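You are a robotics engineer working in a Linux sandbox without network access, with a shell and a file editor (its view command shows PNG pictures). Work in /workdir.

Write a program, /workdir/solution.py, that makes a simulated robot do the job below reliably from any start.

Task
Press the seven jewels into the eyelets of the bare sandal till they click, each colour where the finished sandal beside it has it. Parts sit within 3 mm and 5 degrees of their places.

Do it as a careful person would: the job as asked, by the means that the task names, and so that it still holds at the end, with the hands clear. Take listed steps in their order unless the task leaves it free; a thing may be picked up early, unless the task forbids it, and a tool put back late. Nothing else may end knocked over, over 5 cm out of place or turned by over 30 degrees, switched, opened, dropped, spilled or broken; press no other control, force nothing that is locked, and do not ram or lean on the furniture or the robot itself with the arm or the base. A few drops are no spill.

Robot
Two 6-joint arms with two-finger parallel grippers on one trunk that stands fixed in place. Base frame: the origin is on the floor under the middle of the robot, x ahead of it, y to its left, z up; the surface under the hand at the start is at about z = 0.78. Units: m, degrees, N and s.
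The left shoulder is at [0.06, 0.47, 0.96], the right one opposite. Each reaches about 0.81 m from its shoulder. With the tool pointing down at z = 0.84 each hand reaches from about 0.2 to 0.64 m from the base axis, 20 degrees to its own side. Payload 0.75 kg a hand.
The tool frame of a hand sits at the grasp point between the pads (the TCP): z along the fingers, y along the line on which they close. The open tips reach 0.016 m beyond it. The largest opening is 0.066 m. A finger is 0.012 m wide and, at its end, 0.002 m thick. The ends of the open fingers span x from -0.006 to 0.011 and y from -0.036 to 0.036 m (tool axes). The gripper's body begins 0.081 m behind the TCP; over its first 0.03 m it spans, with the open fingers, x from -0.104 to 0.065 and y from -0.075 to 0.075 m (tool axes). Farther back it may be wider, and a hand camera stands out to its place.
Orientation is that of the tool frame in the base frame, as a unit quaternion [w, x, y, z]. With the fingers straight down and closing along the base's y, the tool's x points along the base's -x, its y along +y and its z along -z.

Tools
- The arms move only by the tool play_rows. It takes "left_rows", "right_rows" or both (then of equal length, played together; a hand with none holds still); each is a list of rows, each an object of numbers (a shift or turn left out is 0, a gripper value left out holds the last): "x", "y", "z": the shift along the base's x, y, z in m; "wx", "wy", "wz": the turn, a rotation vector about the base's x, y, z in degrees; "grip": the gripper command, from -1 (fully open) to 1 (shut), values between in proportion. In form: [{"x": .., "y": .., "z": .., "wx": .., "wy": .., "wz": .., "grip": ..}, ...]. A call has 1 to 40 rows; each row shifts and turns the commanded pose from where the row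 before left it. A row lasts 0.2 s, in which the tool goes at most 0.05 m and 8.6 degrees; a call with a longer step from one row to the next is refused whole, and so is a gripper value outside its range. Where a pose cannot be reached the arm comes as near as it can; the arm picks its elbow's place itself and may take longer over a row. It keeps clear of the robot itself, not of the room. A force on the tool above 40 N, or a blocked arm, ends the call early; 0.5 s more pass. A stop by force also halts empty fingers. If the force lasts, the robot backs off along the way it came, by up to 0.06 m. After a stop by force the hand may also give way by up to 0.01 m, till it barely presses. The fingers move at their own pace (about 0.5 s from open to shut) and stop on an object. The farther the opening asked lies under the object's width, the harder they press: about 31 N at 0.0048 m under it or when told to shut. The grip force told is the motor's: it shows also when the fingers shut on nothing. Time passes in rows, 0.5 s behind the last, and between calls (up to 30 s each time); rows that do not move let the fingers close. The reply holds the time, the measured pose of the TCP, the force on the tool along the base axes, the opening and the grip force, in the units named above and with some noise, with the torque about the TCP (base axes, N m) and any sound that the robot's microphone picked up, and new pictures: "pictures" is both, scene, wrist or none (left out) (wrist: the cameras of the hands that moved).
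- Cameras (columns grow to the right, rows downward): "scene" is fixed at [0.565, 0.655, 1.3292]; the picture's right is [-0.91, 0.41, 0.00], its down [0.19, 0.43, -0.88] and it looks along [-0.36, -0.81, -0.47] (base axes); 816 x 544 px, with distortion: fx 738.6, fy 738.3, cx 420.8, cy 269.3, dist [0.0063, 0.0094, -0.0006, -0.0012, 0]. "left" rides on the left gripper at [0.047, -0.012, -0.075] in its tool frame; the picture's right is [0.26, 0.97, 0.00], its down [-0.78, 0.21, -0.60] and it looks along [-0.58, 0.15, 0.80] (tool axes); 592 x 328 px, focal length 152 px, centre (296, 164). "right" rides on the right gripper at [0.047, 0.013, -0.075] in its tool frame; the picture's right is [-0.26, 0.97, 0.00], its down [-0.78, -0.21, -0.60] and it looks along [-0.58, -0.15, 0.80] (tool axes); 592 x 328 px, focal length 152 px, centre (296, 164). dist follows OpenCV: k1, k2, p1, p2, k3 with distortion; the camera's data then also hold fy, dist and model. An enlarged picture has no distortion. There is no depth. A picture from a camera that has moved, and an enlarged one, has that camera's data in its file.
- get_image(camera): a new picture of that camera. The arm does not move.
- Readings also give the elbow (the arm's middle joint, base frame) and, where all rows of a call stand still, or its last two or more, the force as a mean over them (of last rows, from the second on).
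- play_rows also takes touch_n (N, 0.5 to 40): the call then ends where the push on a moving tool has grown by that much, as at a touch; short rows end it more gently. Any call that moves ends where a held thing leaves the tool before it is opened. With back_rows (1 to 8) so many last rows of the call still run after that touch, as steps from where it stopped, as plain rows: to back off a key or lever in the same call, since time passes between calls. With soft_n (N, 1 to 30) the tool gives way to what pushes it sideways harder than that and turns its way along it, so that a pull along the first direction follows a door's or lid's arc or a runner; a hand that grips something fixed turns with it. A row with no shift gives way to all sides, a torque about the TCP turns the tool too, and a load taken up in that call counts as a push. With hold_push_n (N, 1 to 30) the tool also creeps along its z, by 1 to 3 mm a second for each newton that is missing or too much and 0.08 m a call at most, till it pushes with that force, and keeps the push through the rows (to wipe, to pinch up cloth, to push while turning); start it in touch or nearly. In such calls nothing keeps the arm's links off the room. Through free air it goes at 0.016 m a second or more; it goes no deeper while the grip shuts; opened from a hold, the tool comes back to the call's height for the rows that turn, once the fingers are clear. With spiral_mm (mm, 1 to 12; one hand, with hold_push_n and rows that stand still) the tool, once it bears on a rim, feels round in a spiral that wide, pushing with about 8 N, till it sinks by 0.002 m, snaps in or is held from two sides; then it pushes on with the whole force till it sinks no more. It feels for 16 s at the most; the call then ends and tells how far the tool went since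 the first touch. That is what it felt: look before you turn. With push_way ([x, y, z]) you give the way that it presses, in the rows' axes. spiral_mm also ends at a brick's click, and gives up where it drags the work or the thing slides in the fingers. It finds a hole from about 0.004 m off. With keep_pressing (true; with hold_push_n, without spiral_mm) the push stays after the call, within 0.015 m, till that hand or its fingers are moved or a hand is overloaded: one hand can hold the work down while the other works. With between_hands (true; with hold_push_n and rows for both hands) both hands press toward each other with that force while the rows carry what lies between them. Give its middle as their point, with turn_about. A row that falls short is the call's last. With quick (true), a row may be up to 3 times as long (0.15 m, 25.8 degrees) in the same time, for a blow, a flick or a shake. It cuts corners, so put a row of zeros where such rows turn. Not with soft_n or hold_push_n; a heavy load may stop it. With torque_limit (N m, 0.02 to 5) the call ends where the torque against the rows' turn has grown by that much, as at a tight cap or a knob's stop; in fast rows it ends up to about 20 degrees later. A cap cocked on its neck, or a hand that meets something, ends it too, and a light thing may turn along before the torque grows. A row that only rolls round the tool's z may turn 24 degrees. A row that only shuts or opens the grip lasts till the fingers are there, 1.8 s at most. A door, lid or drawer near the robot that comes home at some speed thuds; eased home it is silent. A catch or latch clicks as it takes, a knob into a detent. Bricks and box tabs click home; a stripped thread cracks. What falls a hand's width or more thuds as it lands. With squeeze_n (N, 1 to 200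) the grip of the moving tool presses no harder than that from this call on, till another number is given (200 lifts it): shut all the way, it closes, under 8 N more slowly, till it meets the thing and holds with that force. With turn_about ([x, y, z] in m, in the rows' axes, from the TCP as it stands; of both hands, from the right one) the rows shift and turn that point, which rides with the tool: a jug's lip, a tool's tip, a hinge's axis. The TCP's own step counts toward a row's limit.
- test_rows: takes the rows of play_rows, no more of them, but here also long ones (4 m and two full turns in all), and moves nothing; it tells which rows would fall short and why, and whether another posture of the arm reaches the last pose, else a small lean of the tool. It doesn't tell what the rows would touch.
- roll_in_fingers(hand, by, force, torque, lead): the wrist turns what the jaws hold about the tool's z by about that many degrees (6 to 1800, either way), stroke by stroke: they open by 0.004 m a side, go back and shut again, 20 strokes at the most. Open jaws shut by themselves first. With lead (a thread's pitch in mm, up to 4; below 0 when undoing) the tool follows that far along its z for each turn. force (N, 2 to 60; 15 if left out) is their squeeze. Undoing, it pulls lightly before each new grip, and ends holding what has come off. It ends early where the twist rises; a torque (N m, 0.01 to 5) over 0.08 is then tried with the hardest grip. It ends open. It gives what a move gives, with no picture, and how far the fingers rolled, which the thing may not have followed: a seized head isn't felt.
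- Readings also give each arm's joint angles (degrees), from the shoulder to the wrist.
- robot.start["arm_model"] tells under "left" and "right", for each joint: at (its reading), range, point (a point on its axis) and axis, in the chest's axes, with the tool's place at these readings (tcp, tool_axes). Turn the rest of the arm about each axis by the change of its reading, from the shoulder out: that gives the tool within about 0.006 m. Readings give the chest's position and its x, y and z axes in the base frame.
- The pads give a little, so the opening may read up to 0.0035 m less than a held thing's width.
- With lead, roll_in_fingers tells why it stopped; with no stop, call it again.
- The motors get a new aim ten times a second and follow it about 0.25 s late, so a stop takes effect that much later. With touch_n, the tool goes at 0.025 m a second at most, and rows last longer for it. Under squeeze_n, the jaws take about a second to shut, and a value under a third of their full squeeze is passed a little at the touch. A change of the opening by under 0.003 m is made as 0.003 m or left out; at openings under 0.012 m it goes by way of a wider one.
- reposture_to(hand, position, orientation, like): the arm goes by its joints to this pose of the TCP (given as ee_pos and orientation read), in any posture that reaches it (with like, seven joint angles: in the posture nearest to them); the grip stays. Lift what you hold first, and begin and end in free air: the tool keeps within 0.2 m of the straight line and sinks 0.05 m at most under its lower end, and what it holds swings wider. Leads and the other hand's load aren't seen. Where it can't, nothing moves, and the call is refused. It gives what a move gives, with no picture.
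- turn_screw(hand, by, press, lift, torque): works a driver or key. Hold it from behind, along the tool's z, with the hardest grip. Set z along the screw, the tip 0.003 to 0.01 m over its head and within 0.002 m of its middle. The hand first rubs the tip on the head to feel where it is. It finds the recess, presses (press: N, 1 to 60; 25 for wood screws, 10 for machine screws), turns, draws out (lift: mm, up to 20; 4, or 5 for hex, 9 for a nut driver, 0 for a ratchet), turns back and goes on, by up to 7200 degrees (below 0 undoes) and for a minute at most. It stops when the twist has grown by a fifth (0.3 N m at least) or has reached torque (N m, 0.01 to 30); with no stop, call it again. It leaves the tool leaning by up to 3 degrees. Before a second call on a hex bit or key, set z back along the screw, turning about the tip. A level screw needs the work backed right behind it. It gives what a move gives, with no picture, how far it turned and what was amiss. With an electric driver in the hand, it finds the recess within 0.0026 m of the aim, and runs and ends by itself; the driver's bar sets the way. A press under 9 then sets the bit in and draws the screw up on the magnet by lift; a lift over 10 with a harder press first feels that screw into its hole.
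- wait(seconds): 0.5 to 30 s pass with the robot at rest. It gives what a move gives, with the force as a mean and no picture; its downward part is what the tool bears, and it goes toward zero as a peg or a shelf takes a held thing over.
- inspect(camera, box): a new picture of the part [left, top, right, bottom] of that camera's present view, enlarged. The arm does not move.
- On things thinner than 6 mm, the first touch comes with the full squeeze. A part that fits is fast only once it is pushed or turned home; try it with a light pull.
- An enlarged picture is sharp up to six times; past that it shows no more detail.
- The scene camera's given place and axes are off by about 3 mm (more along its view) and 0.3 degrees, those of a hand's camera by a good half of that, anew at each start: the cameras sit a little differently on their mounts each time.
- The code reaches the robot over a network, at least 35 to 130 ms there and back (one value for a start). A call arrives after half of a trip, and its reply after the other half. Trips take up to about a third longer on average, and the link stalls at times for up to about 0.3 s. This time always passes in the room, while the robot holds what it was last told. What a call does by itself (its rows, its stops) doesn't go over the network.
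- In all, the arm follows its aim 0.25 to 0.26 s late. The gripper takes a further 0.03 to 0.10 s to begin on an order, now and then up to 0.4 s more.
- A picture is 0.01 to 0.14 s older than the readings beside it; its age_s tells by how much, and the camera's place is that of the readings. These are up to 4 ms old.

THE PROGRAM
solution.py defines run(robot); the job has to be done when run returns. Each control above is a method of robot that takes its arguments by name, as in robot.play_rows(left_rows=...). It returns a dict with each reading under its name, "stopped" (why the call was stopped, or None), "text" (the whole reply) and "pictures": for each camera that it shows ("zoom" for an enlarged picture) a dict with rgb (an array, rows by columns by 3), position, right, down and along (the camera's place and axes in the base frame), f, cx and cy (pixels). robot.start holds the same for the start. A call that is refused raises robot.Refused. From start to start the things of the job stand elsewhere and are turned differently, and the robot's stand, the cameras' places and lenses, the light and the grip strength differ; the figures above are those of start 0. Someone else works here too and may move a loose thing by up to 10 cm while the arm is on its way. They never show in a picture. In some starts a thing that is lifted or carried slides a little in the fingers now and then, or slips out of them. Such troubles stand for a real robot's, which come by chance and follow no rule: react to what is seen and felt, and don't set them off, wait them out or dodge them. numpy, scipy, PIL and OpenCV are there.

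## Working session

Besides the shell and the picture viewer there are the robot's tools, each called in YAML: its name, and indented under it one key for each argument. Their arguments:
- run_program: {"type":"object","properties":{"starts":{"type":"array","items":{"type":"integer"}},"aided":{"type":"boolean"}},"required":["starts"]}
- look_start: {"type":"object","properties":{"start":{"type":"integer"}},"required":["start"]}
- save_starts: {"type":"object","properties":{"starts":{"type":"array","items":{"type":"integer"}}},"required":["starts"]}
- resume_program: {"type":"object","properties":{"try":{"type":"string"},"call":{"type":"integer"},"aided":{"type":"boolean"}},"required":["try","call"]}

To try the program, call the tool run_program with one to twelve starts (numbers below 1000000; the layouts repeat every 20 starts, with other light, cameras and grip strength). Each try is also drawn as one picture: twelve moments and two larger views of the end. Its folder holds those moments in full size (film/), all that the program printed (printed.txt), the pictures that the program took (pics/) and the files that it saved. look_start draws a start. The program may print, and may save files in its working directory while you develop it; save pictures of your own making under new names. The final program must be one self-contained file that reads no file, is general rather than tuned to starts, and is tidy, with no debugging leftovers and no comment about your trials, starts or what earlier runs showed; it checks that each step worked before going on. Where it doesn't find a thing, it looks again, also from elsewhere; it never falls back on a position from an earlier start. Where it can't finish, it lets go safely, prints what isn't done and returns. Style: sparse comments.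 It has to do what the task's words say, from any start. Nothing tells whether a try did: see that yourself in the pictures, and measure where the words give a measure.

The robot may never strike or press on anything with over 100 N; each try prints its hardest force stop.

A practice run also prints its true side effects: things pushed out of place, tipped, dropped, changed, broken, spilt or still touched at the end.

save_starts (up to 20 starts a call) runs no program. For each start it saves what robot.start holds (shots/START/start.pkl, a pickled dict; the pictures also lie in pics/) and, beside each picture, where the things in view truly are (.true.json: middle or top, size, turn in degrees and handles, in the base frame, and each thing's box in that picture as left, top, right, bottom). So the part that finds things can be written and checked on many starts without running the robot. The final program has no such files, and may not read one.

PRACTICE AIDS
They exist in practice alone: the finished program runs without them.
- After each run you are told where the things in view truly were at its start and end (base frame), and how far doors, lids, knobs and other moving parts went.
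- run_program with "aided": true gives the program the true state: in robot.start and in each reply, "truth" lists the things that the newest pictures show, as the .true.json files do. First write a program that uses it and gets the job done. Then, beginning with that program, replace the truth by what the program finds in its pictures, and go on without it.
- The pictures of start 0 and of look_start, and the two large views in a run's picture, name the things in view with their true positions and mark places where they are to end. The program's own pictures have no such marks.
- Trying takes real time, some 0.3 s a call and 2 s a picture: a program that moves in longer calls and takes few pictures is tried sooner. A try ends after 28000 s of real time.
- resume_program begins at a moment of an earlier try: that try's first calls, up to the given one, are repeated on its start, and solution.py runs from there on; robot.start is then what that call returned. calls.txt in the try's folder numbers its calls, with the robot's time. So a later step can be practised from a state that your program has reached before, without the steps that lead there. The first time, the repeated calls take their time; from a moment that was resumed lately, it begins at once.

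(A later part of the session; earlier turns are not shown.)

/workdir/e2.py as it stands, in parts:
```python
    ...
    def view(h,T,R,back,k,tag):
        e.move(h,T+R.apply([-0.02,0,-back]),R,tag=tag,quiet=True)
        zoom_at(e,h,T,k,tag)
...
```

View /workdir/v/m.png

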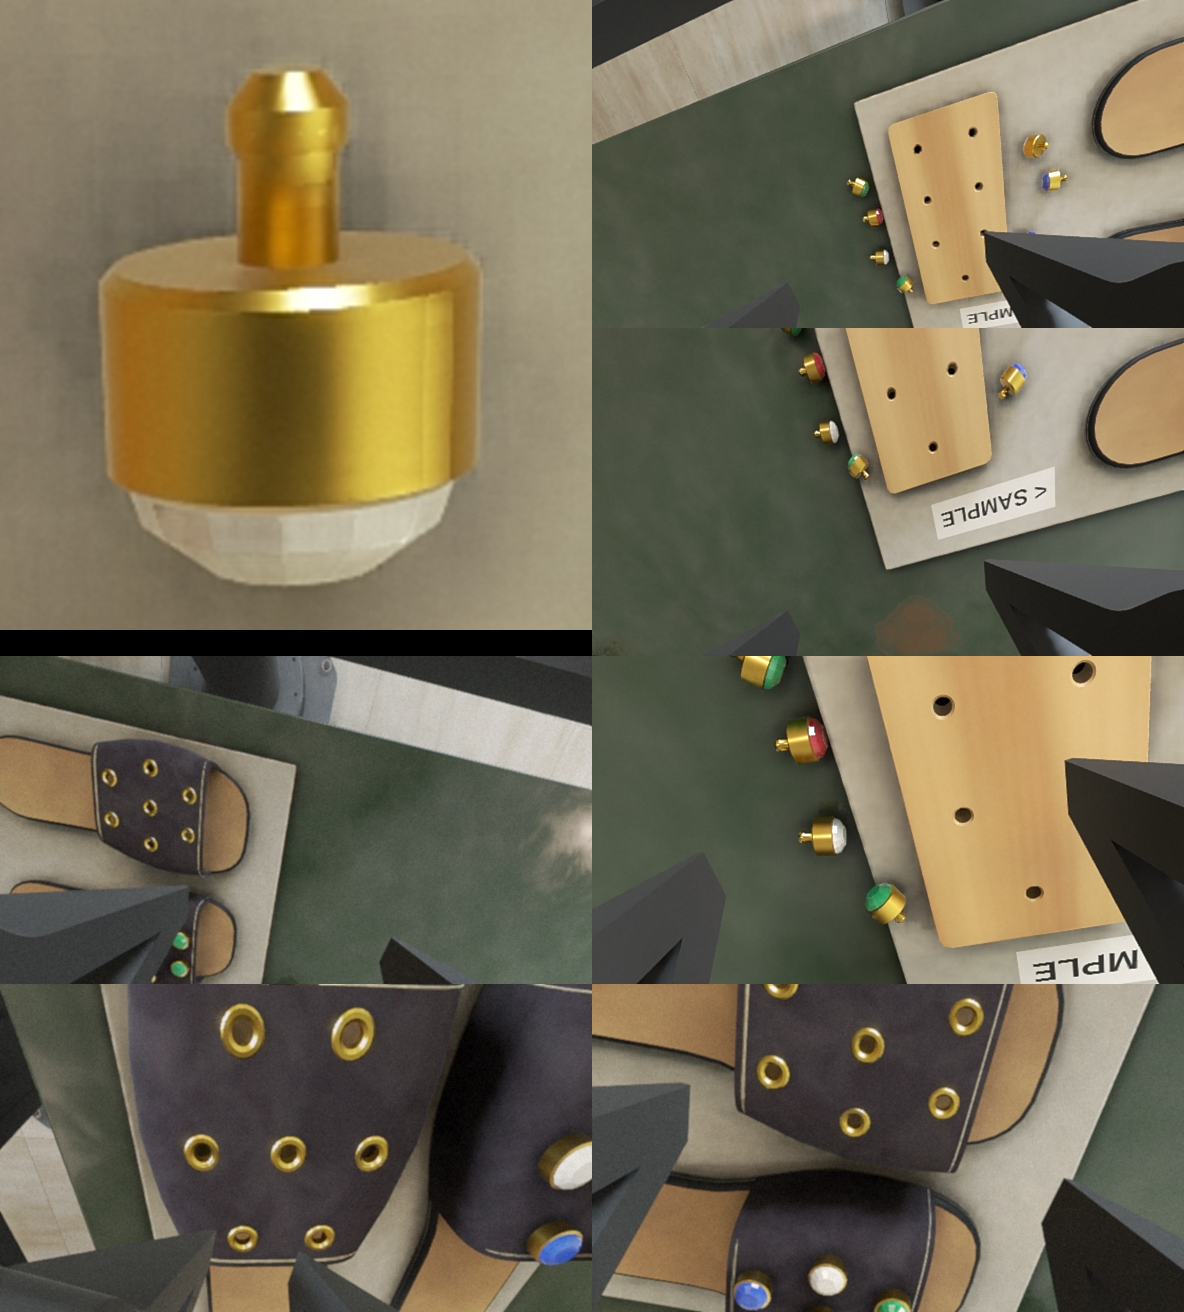

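```bash
cd /workdir; mkdir -p src; cat > src/a_base.py <<'EOF'
import itertools

import cv2
import numpy as np
from scipy.optimize import least_squares
from scipy.spatial.transform import Rotation

MM = 1e-3
UP = np.array([0.0, 0.0, 1.0])


def unit(v):
    v = np.asarray(v, float)
    return v / np.maximum(np.linalg.norm(v, axis=-1, keepdims=True), 1e-12)


def norm(v):
    return float(np.linalg.norm(v))


def cross(a, b):
    return np.array([a[1] * b[2] - a[2] * b[1], a[2] * b[0] - a[0] * b[2], a[0] * b[1] - a[1] * b[0]])


def turn(w):
    return cv2.Rodrigues(np.array(w, float))[0]


def about(axis, degrees):
    return turn(unit(axis) * np.radians(degrees))


def turn_of(R):
    return Rotation.from_matrix(R).as_rotvec()


def angle(a, b):
    return float(np.degrees(np.arccos(np.clip(unit(a) @ unit(b), -1, 1))))


def turn_onto(a, b):
    """Smallest rotation that takes direction a to direction b."""
    w = cross(unit(a), unit(b))
    return about(w if norm(w) > 1e-9 else frame_along(a)[:, 0], angle(a, b))


def frame_along(z, x_hint=None):
    z = unit(z)
    if x_hint is None or norm(cross(z, x_hint)) < 1e-6:
        x_hint = np.eye(3)[np.argmin(np.abs(z))]
    y = unit(cross(z, x_hint))
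    return np.column_stack([cross(y, z), y, z])


class Pose:
    def __init__(self, R=np.eye(3), p=(0, 0, 0)):
        self.R, self.p = np.array(R, float), np.array(p, float)

    def __call__(self, points):
        return np.asarray(points) @ self.R.T + self.p

    def __mul__(self, other):
        return Pose(self.R @ other.R, self(other.p))

    def inv(self):
        return Pose(self.R.T, -self.R.T @ self.p)

    def shifted(self, d):
        return Pose(self.R, self.p + d)

    def to(self, other):
        """Shift and rotation vector that lead to the other pose."""
        return np.r_[other.p - self.p, turn_of(other.R @ self.R.T)]

    def moved(self, step):
        return Pose(turn(step[3:]) @ self.R, self.p + step[:3])

    @property
    def z(self):
        return self.R[:, 2]


def pose_of_picture(pic):
    R = np.column_stack([pic["right"], pic["down"], pic["along"]])
    return Pose(Rotation.from_matrix(R).as_matrix(), pic["position"])
EOF
cat > src/b_view.py <<'EOF'


# ---------------------------------------------------------------- pictures

CONTRAST = np.array([[0.15, 0.15, 0.08], [0.8, -0.8, 0.0], [0.4, 0.4, -0.8]], np.float32)


class View:
    """A picture with its camera's pose, and a mask of what the own fingers hide."""

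    def __init__(self, rgb, f, centre, pose):
        self.raw, self.f, self.c, self.pose = rgb, float(f), np.array(centre, float), pose
        self.rgb = cv2.GaussianBlur(rgb.astype(np.float32), (0, 0), 0.7)
        self.size = np.array(rgb.shape[1::-1])
        self.hidden = np.zeros(rgb.shape[:2], np.uint8)

    def project(self, X):
        d = (np.asarray(X) - self.pose.p) @ self.pose.R
        return d[..., :2] / np.maximum(d[..., 2:], 1e-4) * self.f + self.c

    def depth(self, X):
        return (np.asarray(X) - self.pose.p) @ self.pose.z

    def ray(self, uv):
        d = (np.asarray(uv, float) - self.c) / self.f
        return unit(np.concatenate([d, np.ones_like(d[..., :1])], -1) @ self.pose.R.T)

    def on_level(self, uv, z):
        d = self.ray(uv)
        return self.pose.p + d * (z - self.pose.p[2]) / np.minimum(d[..., 2:], -0.05)

    def sample(self, uv, image=None):
        uv = np.asarray(uv, np.float32) - 0.5
        flat = uv if uv.ndim == 3 else uv.reshape(1, -1, 2)
        out = cv2.remap(self.rgb if image is None else image, flat, None, cv2.INTER_LINEAR,
                        borderMode=cv2.BORDER_REPLICATE)
        return out if uv.ndim == 3 else out[0]

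    def sees(self, uv, margin=2):
        inside = ((uv > margin) & (uv < self.size - margin)).all(-1)
        ij = np.clip(uv, 0, self.size - 1).astype(int)
        return inside & (self.hidden[ij[..., 1], ij[..., 0]] == 0)

    def warped(self, homography, size):
        """Picture and mask of what is unseen, for a mapping from new pixels to own ones."""
        half = np.array([[1, 0, 0.5], [0, 1, 0.5], [0, 0, 1]])
        H = np.linalg.inv(half) @ homography @ half
        flags = cv2.INTER_LINEAR | cv2.WARP_INVERSE_MAP
        rgb = cv2.warpPerspective(self.rgb, H, size, flags=flags, borderMode=cv2.BORDER_REPLICATE)
        return rgb, cv2.warpPerspective(self.hidden, H, size, flags=flags, borderValue=1)

    def matrix(self):
        return np.array([[self.f, 0, self.c[0]], [0, self.f, self.c[1]], [0, 0, 1]])

    def facing(self, X, metres_a_pixel, side):
        """The surroundings of X as a camera pointed straight at it would show them."""
        d = X - self.pose.p
        pose = Pose(frame_along(d, self.pose.R[:, 0]), self.pose.p)
        f = norm(d) / metres_a_pixel
        K = np.array([[f, 0, side / 2], [0, f, side / 2], [0, 0, 1]])
        shrink = self.f / self.depth(X) * metres_a_pixel
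        source = self
        if shrink > 1.5:
            source = View(cv2.GaussianBlur(self.rgb, (0, 0), 0.35 * shrink), self.f, self.c, self.pose)
            source.hidden = self.hidden
        rgb, hidden = source.warped(self.matrix() @ self.pose.R.T @ pose.R @ np.linalg.inv(K), (side, side))
        out = View(rgb, f, (side / 2, side / 2), pose)
        out.rgb, out.hidden = rgb, hidden
        return out

    def plan(self, z, corner, metres_a_pixel, size):
        """Top view of the level z; columns run along x and rows along y."""
        M = np.array([[metres_a_pixel, 0, corner[0]], [0, metres_a_pixel, corner[1]], [0, 0, z]])
        M[:, 2] -= self.pose.p
        rgb, hidden = self.warped(self.matrix() @ self.pose.R.T @ M, size)
        j, i = np.meshgrid(np.arange(size[0]), np.arange(size[1]))
        ahead = self.pose.z @ M
        return rgb, (hidden > 0) | (ahead[0] * j + ahead[1] * i + ahead[2] < 0.02)


def nearest_edges(view, X, tangent, reach):
    """For outline points: pixel, normal, offset of the best colour edge along it, and its strength."""
    uv = view.project(X)
    t = unit(view.project(X + 1e-4 * tangent) - uv)
    n = np.column_stack([-t[:, 1], t[:, 0]])
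    step = max(0.5, reach / 10)
    s = np.arange(-reach - step, reach + 1.01 * step, step)
    at = uv[:, None] + n[:, None] * s[None, :, None]
    gap = max(0.75, 0.7 * step) * n[:, None]
    side = 1.2 * t[:, None]
    a = view.sample(at + gap + side) + view.sample(at + gap - side)
    b = view.sample(at - gap + side) + view.sample(at - gap - side)
    light = (a + b).mean(axis=(1, 2))[:, None] / 4 + 40
    g = np.linalg.norm((a - b) @ CONTRAST.T, axis=2) / 2 / light
    peak = (g[:, 1:-1] >= g[:, :-2]) & (g[:, 1:-1] >= g[:, 2:])
    k = 1 + np.argmax(peak * np.sqrt(g[:, 1:-1]) * np.exp(-0.7 * (s[1:-1] / reach) ** 2), axis=1)
    i = np.arange(len(X))
    lo, mid, hi = g[i, k - 1], g[i, k], g[i, k + 1]
    offset = s[k] + step * np.clip(0.5 * (lo - hi) / np.minimum(lo - 2 * mid + hi, -1e-6), -1, 1)
    strength = mid * peak[i, k - 1] * view.sees(uv) * view.sees(uv + n * offset[:, None])
    return uv, n, offset, strength


def fit_outline(view, outline, pose, spread, reaches, prior=None):
    """Rigid pose whose outline lies on the picture's edges, and the share of it that does.

    outline(eye) gives points, tangents and weights as seen from eye in the model's frame;
    spread holds the six standard deviations around the prior pose, in the base's axes."""
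    prior = prior or pose
    stiff = np.diag(1 / np.asarray(spread, float) ** 2)
    for reach in reaches:
        X, T, w = outline(pose.inv()(view.pose.p))
        X = pose(X)
        uv, n, offset, strength = nearest_edges(view, X, T @ pose.R.T, reach)
        d = (X - view.pose.p) @ view.pose.R
        lift = np.column_stack([n, -(n * d[:, :2]).sum(1) / d[:, 2]]) * (view.f / d[:, 2:]) @ view.pose.R.T
        J = np.hstack([lift, np.cross(X - pose.p, lift)])
        w = w * np.clip(strength / 0.06, 0, 1)
        back = pose.to(prior)
        step = np.zeros(6)
        for width in (reach, 0.5 * reach, 0.3 * reach):
            width = max(width, 0.7)
            k = w / (1 + ((offset - J @ step) / width) ** 2) ** 2 / max(1.0, 0.1 * reach ** 2)
            step = np.linalg.solve(J.T @ (k[:, None] * J) + stiff, J.T @ (k * offset) + stiff @ back)
        pose = pose.moved(step)
    return pose, support(view, outline, pose)


def support(view, outline, pose):
    X, T, w = outline(pose.inv()(view.pose.p))
    uv, _, offset, strength = nearest_edges(view, pose(X), T @ pose.R.T, 2.5)
    seen = w * view.sees(uv)
    good = np.clip(strength / 0.06, 0, 1) / (1 + (offset / 1.2) ** 4)
    return float((seen * good).sum() / max(seen.sum(), 0.4 * w.sum()))


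def circle(centre, radius, count):
    a = np.arange(count) * 2 * np.pi / count
    ring = np.column_stack([np.cos(a), np.sin(a), 0 * a])
    return centre + radius * ring, np.column_stack([-ring[:, 1], ring[:, 0], 0 * a]), np.ones(count)


def line(a, b, count):
    a, b = np.asarray(a, float), np.asarray(b, float)
    s = (np.arange(count)[:, None] + 0.5) / count
    return a + s * (b - a), np.tile(unit(b - a), (count, 1)), np.ones(count)


def joined(parts):
    return tuple(np.concatenate(column) for column in zip(*parts))
EOF
cat > dev.py <<'EOF'
import glob,pickle,sys
for _f in sorted(glob.glob('/workdir/src/*.py')): exec(compile(open(_f).read(),_f,'exec'))
np.set_printoptions(precision=2,suppress=True,linewidth=200)
def qm(q): return Rotation.from_quat([q[1],q[2],q[3],q[0]]).as_matrix()
def mkview(p,pose=None): return View(p['rgb'],p['f'],(p['cx'],p['cy']),pose or pose_of_picture(p))
def draw(view,outline,pose,im=None,col=(255,0,255),k=1):
    im=np.clip(view.raw,0,255).astype(np.uint8).copy() if im is None else im
    X,T,w=outline(pose.inv()(view.pose.p))
    for u in view.project(pose(X)): cv2.circle(im,(int((u[0]*k-.5)*16),int((u[1]*k-.5)*16)),10,col,-1,cv2.LINE_AA,4)
    return im
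def sheet(ims,cols,scale=1,out='/workdir/v/m.png'):
    h=max(i.shape[0] for i in ims);w=max(i.shape[1] for i in ims)
    W=np.zeros((h*((len(ims)+cols-1)//cols),w*cols,3),np.uint8)
    for k,i in enumerate(ims): W[k//cols*h:k//cols*h+i.shape[0],k%cols*w:k%cols*w+i.shape[1]]=np.clip(i if i.ndim==3 else i[...,None],0,255)
    if scale!=1: W=cv2.resize(W,None,fx=scale,fy=scale,interpolation=cv2.INTER_AREA)
    cv2.imwrite(out,W[...,::-1])
def label(im,s,y=12):
    im=np.ascontiguousarray(im); cv2.putText(im,s,(2,y),0,0.42,(0,0,0),3); cv2.putText(im,s,(2,y),0,0.42,(255,255,255),1); return im
EOF
cat > a5.py <<'EOF'
from dev import *
L=pickle.load(open('runs/004_start0/log.pkl','rb'))
V=[]
st=L[0]; mount=Pose(qm(st['right_orientation']),st['right_ee_pos']).inv()*pose_of_picture(st['pictures']['right'])
for i,r in enumerate(L):
    if r['tag'].startswith('grip'): V.append((mkview(r['pictures']['zoom'],mount),L[i-1]['right_gripper_width']))
print([v[1] for v in V],mount.p)
def model(x,w):
    x0,x1,t,zt,s2,s3x,s3y,yc,dw=x; parts=[]
    for sg in(-1,1):
        y=yc*MM+sg*(w/2+dw*MM)
        A=np.array([x0*MM,y,zt*MM]);B=np.array([x1*MM,y,zt*MM]);C=B+[0,sg*t*MM,0]
        parts.append(line(C,C+np.array([s3x,sg*s3y,-1])*0.022,25))
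        if sg*(y-mount.p[1])>0.002 and w>0.01: parts+= [line(A,B,14),line(A,A+np.array([s2,0,-1])*0.022,20),line(B,C,3)]
    return joined(parts)
x=np.array([-5,4,1.5,16,-.06,.42,.25,0,0.])
for reach in(25,20,12,8,5,3,3):
    O=[]
    for v,w in V:
        X,T,_=model(x,w); uv,n,off,s=nearest_edges(v,X,T,reach); O.append((uv+n*off[:,None],n,np.clip(s/.04,0,1)))
    def res(y):
        return np.concatenate([((v.project(model(y,w)[0])-o[0])*o[1]).sum(1)*o[2] for (v,w),o in zip(V,O)]+[(y-x)*[.1,.1,.1,.1,3,3,3,.1,1]])
    s=least_squares(res,x,loss='cauchy',f_scale=reach/4);x=s.x
    print(reach,x.round(3).tolist(),np.median(np.abs(s.fun)))
sheet([draw(v,lambda e:model(x,w),Pose()) for v,w in V[::2]],2)
EOF
python3 a5.py
```

```text
[0.066, 0.0499, 0.033, 0.0229, 0.0169, 0.006, 0.0] [ 0.05  0.01 -0.08]Traceback (most recent call last):
  File "/workdir/a5.py", line 23, in <module>
    s=least_squares(res,x,loss='cauchy',f_scale=reach/4);x=s.x
    return func(*args, **kwargs)
    result = trf(vector_fun.fun, vector_fun.jac, x0, f0, J0, lb, ub, ftol, xtol,
                 gtol, max_nfev, x_scale, loss_function, tr_solver,
                 tr_options.copy(), verbose, callback=callback_wrapped)
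    return trf_no_bounds(
        fun, jac, x0, f0, J0, ftol, xtol, gtol, max_nfev, x_scale,
        loss_function, tr_solver, tr_options, verbose, callback=callback)
    f_new = fun(x_new)
    self._update_fun()
    ~~~~~~~~~~~~~~~~^^
    self.f = self.fun_wrapped(xp_copy(self.x))
             ~~~~~~~~~~~~~~~~^^^^^^^^^^^^^^^^^
    return np.atleast_1d(self.fun(x))
                         ~~~~~~~~^^^
    return self.f(x, *self.args, **self.kwargs)
           ~~~~~~^^^^^^^^^^^^^^^^^^^^^^^^^^^^^^
  File "/workdir/a5.py", line 22, in res
    return np.concatenate([((v.project(model(y,w)[0])-o[0])*o[1]).sum(1)*o[2] for (v,w),o in zip(V,O)]+[(y-x)*[.1,.1,.1,.1,3,3,3,.1,1]])
                             ~~~~~~~~~~~~~~~~~~~~~~~~^~~~~
ValueError: operands could not be broadcast together with shapes (124,2) (87,2) 
```

View /workdir/v/m.png

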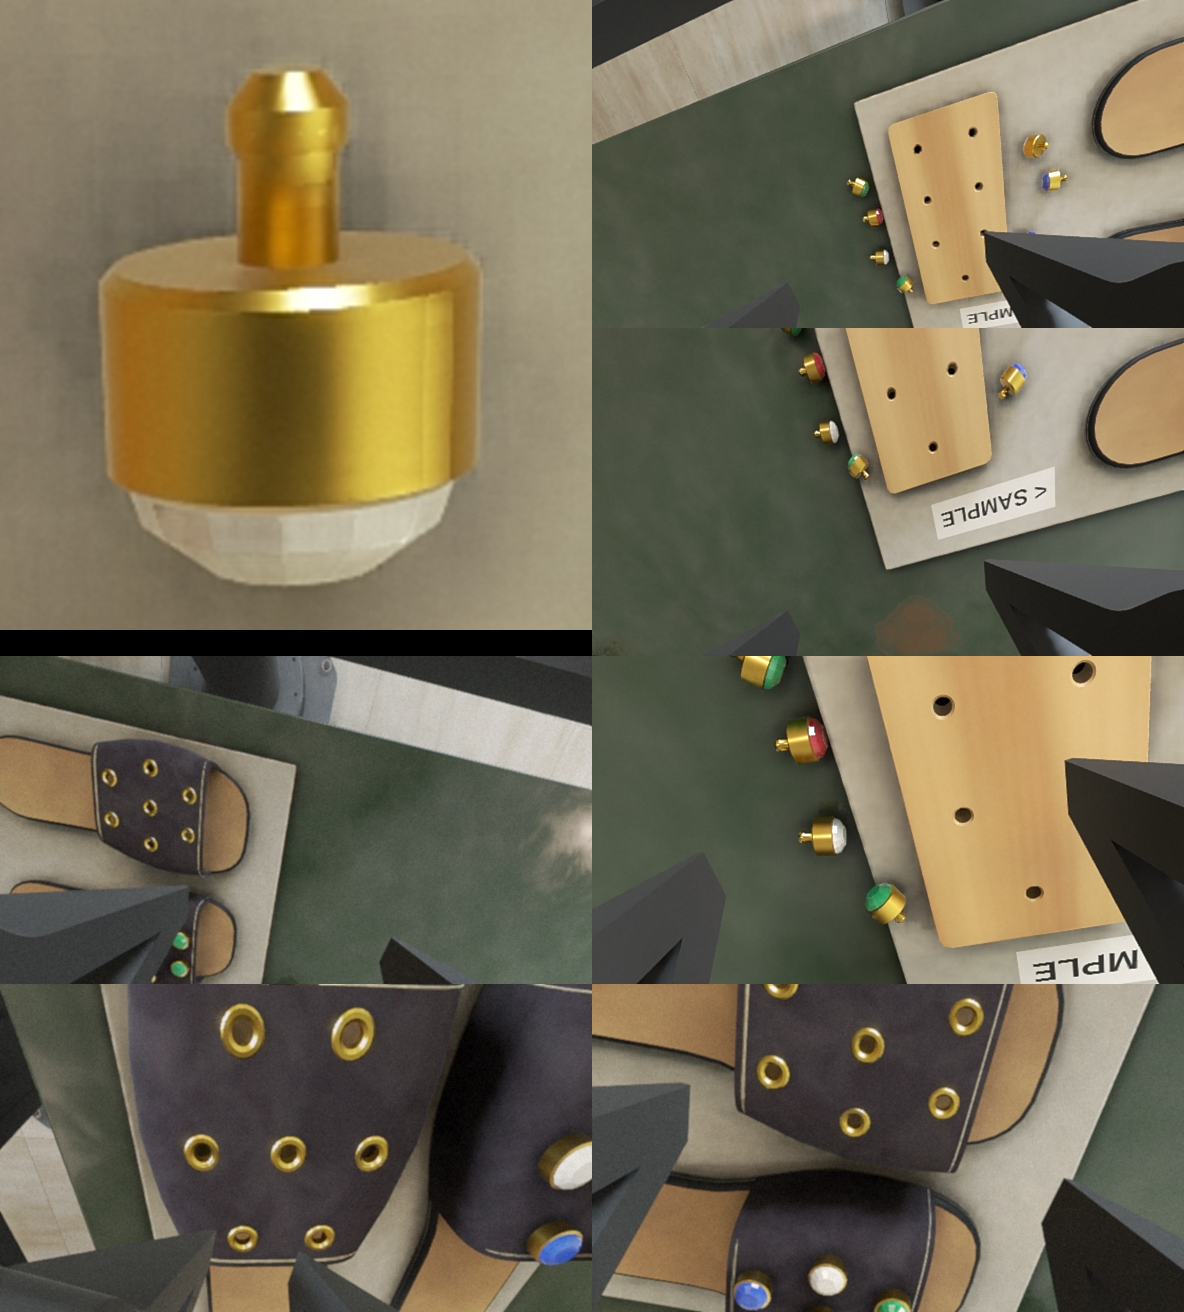

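```bash
cd /workdir; sed -i 's/if sg\*(y-mount.p\[1\])>0.002 and w>0.01/if sg*(sg*w\/2-mount.p[1])>0.002 and w>0.01/' a5.py; rm v/m.png; python3 a5.py
```

```text
[0.066, 0.0499, 0.033, 0.0229, 0.0169, 0.006, 0.0] [ 0.05  0.01 -0.08]
25 [-0.031, 7.356, 3.838, 14.851, -0.103, 0.466, -1.363, 0.999, 0.796] 3.4586890269659385
20 [0.929, 9.231, -37.233, 16.117, -0.112, 0.379, -0.86, 0.955, 0.435] 1.2834327536833179
12 [1.278, 9.068, -37.969, 16.148, -0.125, 0.323, -2.788, 0.964, 0.352] 0.47504949558232823
8 [1.417, 9.075, -42.645, 15.935, -0.125, 0.356, -2.852, 0.966, 0.284] 0.19968239722333284
5 [1.592, 9.144, -36.825, 15.627, -0.122, 0.367, -2.864, 0.97, 0.185] 0.08037481047889915
3 [1.755, 9.314, -35.363, 15.327, -0.115, 0.339, -2.869, 0.969, 0.089] 0.06902640461717588
3 [1.77, 9.363, -36.073, 15.299, -0.114, 0.349, -2.866, 0.969, 0.079] 0.06561608280948011
```

View /workdir/v/m.png

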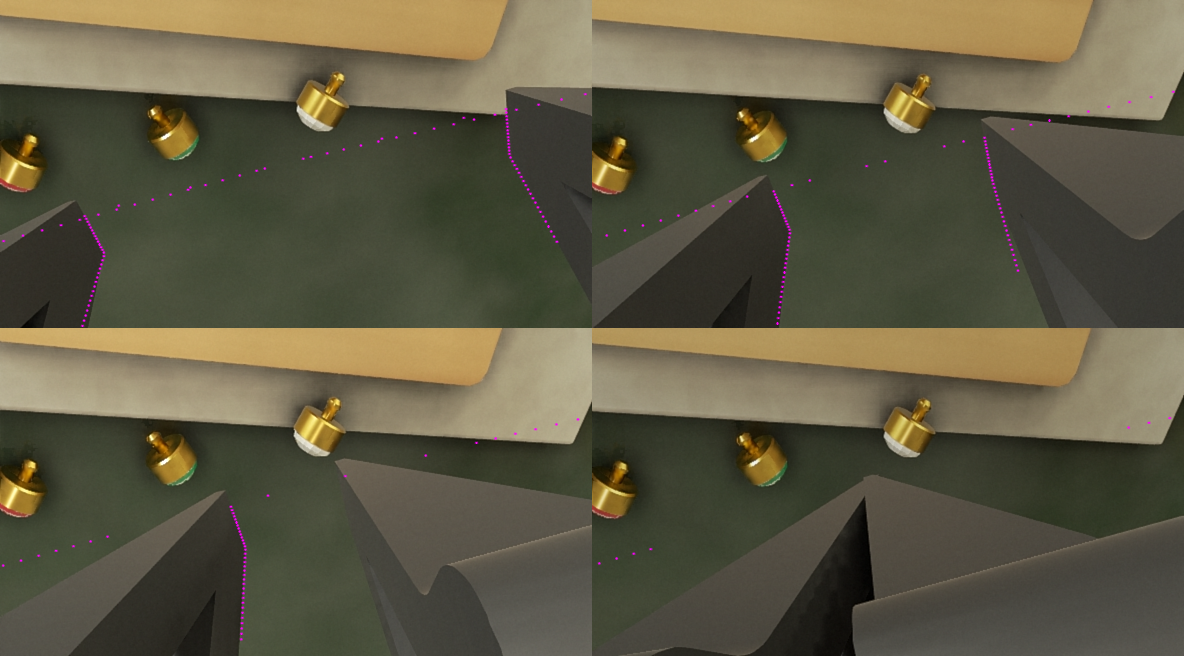

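```bash
cd /workdir; sed -i 's/^x=np.array(.*/x=np.array([1.7,12,1.3,15.4,-.115,.3,.2,1,0.1])/; s/for reach in(25,20,12,8,5,3,3)/for reach in(10,8,8,5,5,3,3)/; s/\[.1,.1,.1,.1,3,3,3,.1,1\]/[1,1,1,1,10,10,10,1,1]/' a5.py; rm v/m.png; python3 a5.py
```

```text
[0.066, 0.0499, 0.033, 0.0229, 0.0169, 0.006, 0.0] [ 0.05  0.01 -0.08]
10 [1.48, 11.831, 1.095, 15.78, -0.127, 0.246, 0.311, 1.003, 0.268] 0.4895575687251311
8 [1.498, 11.812, 1.268, 15.74, -0.125, 0.223, 0.369, 0.992, 0.247] 0.44022554766538396
8 [1.501, 11.811, 1.312, 15.73, -0.125, 0.219, 0.381, 0.99, 0.243] 0.4412458435769277
5 [1.627, 11.876, 1.443, 15.538, -0.124, 0.213, 0.397, 0.982, 0.172] 0.34426752046695486
5 [1.632, 11.891, 1.427, 15.522, -0.123, 0.212, 0.401, 0.983, 0.167] 0.34743537382130374
3 [1.712, 11.94, 1.522, 15.385, -0.117, 0.207, 0.413, 0.973, 0.114] 0.22379234739834017
3 [1.721, 11.946, 1.519, 15.373, -0.116, 0.206, 0.415, 0.972, 0.109] 0.22933603409401282
```

View /workdir/v/m.png

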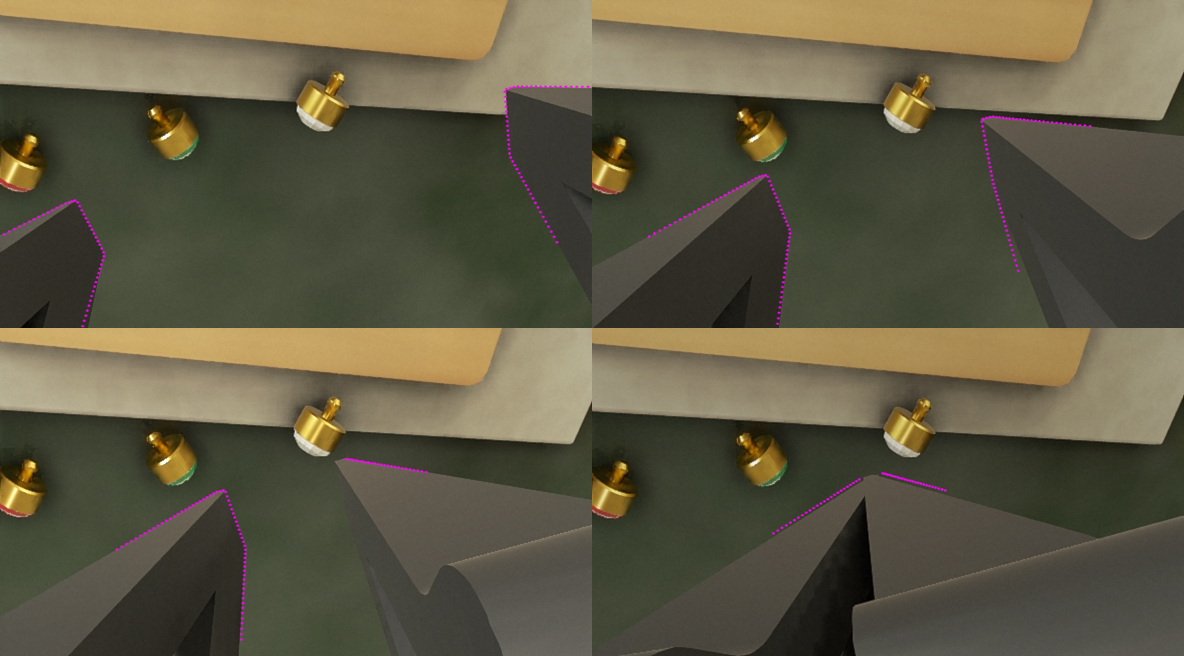

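```bash
cd /workdir; cat > a6.py <<'EOF'
from dev import *
def model(w,x=(1.7,11.95,1.5,15.4,-.116,.206,.415)):
    x0,x1,t,zt,s2,s3x,s3y=x; parts=[]
    for sg in(-1,1):
        y=sg*w/2
        A=np.array([x0*MM,y,zt*MM]);B=np.array([x1*MM,y,zt*MM]);C=B+[0,sg*t*MM,0]
        parts+=[line(C,C+np.array([s3x,sg*s3y,-1])*0.022,25),line(A,B,14),line(A,A+np.array([s2,0,-1])*0.022,20)]
    return joined(parts)
ims=[];A={'left':[],'right':[]}
for d in sorted(glob.glob('runs/006_*')):
    L=pickle.load(open(d+'/log.pkl','rb')); st=L[0]
    for r,h in zip([r for r in L if r['tag']=='fingers'],('right','left')):
        mount=Pose(qm(st[h+'_orientation']),st[h+'_ee_pos']).inv()*pose_of_picture(st['pictures'][h])
        v=mkview(r['pictures']['zoom'],mount); o=lambda e:model(0.066)
        P,s=fit_outline(v,o,Pose(),[.003]*3+[1e-4]*3,(24,18,12,8,5,3,2,2))
        print(d,h,mount.p*1e3,P.p*1e3,'cam in finger frame',(mount.p-P.p)*1e3,round(s,2)); A[h].append(np.r_[P.p,mount.p-P.p]*1e3)
        ims.append(draw(v,o,P))
for h in A: print(h,np.mean(A[h],0),np.std(A[h],0))
sheet(ims[:6],2)
EOF
python3 a6.py
```

```text
runs/006_start1 right [ 46.84  12.23 -76.36] [-2.02 -1.56 -2.78] cam in finger frame [ 48.86  13.79 -73.58] 0.74
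runs/006_start1 left [ 46.43 -13.36 -76.05] [-5.78  0.32  2.64] cam in finger frame [ 52.21 -13.68 -78.69] 0.65
runs/006_start10 right [ 47.18  12.63 -75.95] [-1.84  1.22 -3.32] cam in finger frame [ 49.02  11.41 -72.63] 0.69
runs/006_start10 left [ 47.66 -11.93 -75.89] [-3.88 -0.01 -0.05] cam in finger frame [ 51.54 -11.91 -75.84] 0.64
runs/006_start13 right [ 47.29  12.44 -76.26] [-1.31 -0.09 -2.43] cam in finger frame [ 48.6   12.53 -73.83] 0.78
runs/006_start13 left [ 47.73 -12.48 -75.71] [-2.19 -1.99 -2.42] cam in finger frame [ 49.92 -10.49 -73.29] 0.75
runs/006_start2 right [ 47.05  12.18 -76.35] [ 0.14 -0.46 -1.02] cam in finger frame [ 46.91  12.64 -75.33] 0.26
runs/006_start2 left [ 46.61 -13.17 -76.  ] [2.32 0.5  3.6 ] cam in finger frame [ 44.28 -13.67 -79.6 ] 0.3
runs/006_start3 right [ 46.89  12.29 -76.28] [-2.78  0.75 -0.39] cam in finger frame [ 49.67  11.53 -75.89] 0.79
runs/006_start3 left [ 47.19 -13.21 -75.65] [-4.84  0.27  3.32] cam in finger frame [ 52.03 -13.47 -78.96] 0.78
runs/006_start4 right [ 47.18  12.92 -75.96] [-0.85 -0.61  1.05] cam in finger frame [ 48.04  13.53 -77.02] 0.6
runs/006_start4 left [ 46.31 -11.77 -75.99] [-5.21  1.32  2.99] cam in finger frame [ 51.52 -13.09 -78.97] 0.77
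runs/006_start6 right [ 46.94  12.83 -76.03] [-2.28  0.67 -1.45] cam in finger frame [ 49.23  12.17 -74.58] 0.7
runs/006_start6 left [ 47.08 -11.96 -76.12] [-0.93 -0.14 -0.13] cam in finger frame [ 48.01 -11.83 -75.99] 0.83
runs/006_start8 right [ 47.5   12.39 -76.44] [-3.39 -0.37  0.74] cam in finger frame [ 50.88  12.76 -77.17] 0.57
runs/006_start8 left [ 48.09 -11.82 -75.95] [-2.22 -2.01 -0.93] cam in finger frame [ 50.31  -9.81 -75.02] 0.75
left [ -2.84  -0.22   1.13  49.98 -12.24 -77.04] [2.51 1.11 2.13 2.51 1.4  2.16]
right [ -1.79  -0.06  -1.2   48.9   12.55 -75.01] [1.04 0.84 1.5  1.09 0.79 1.53]
```

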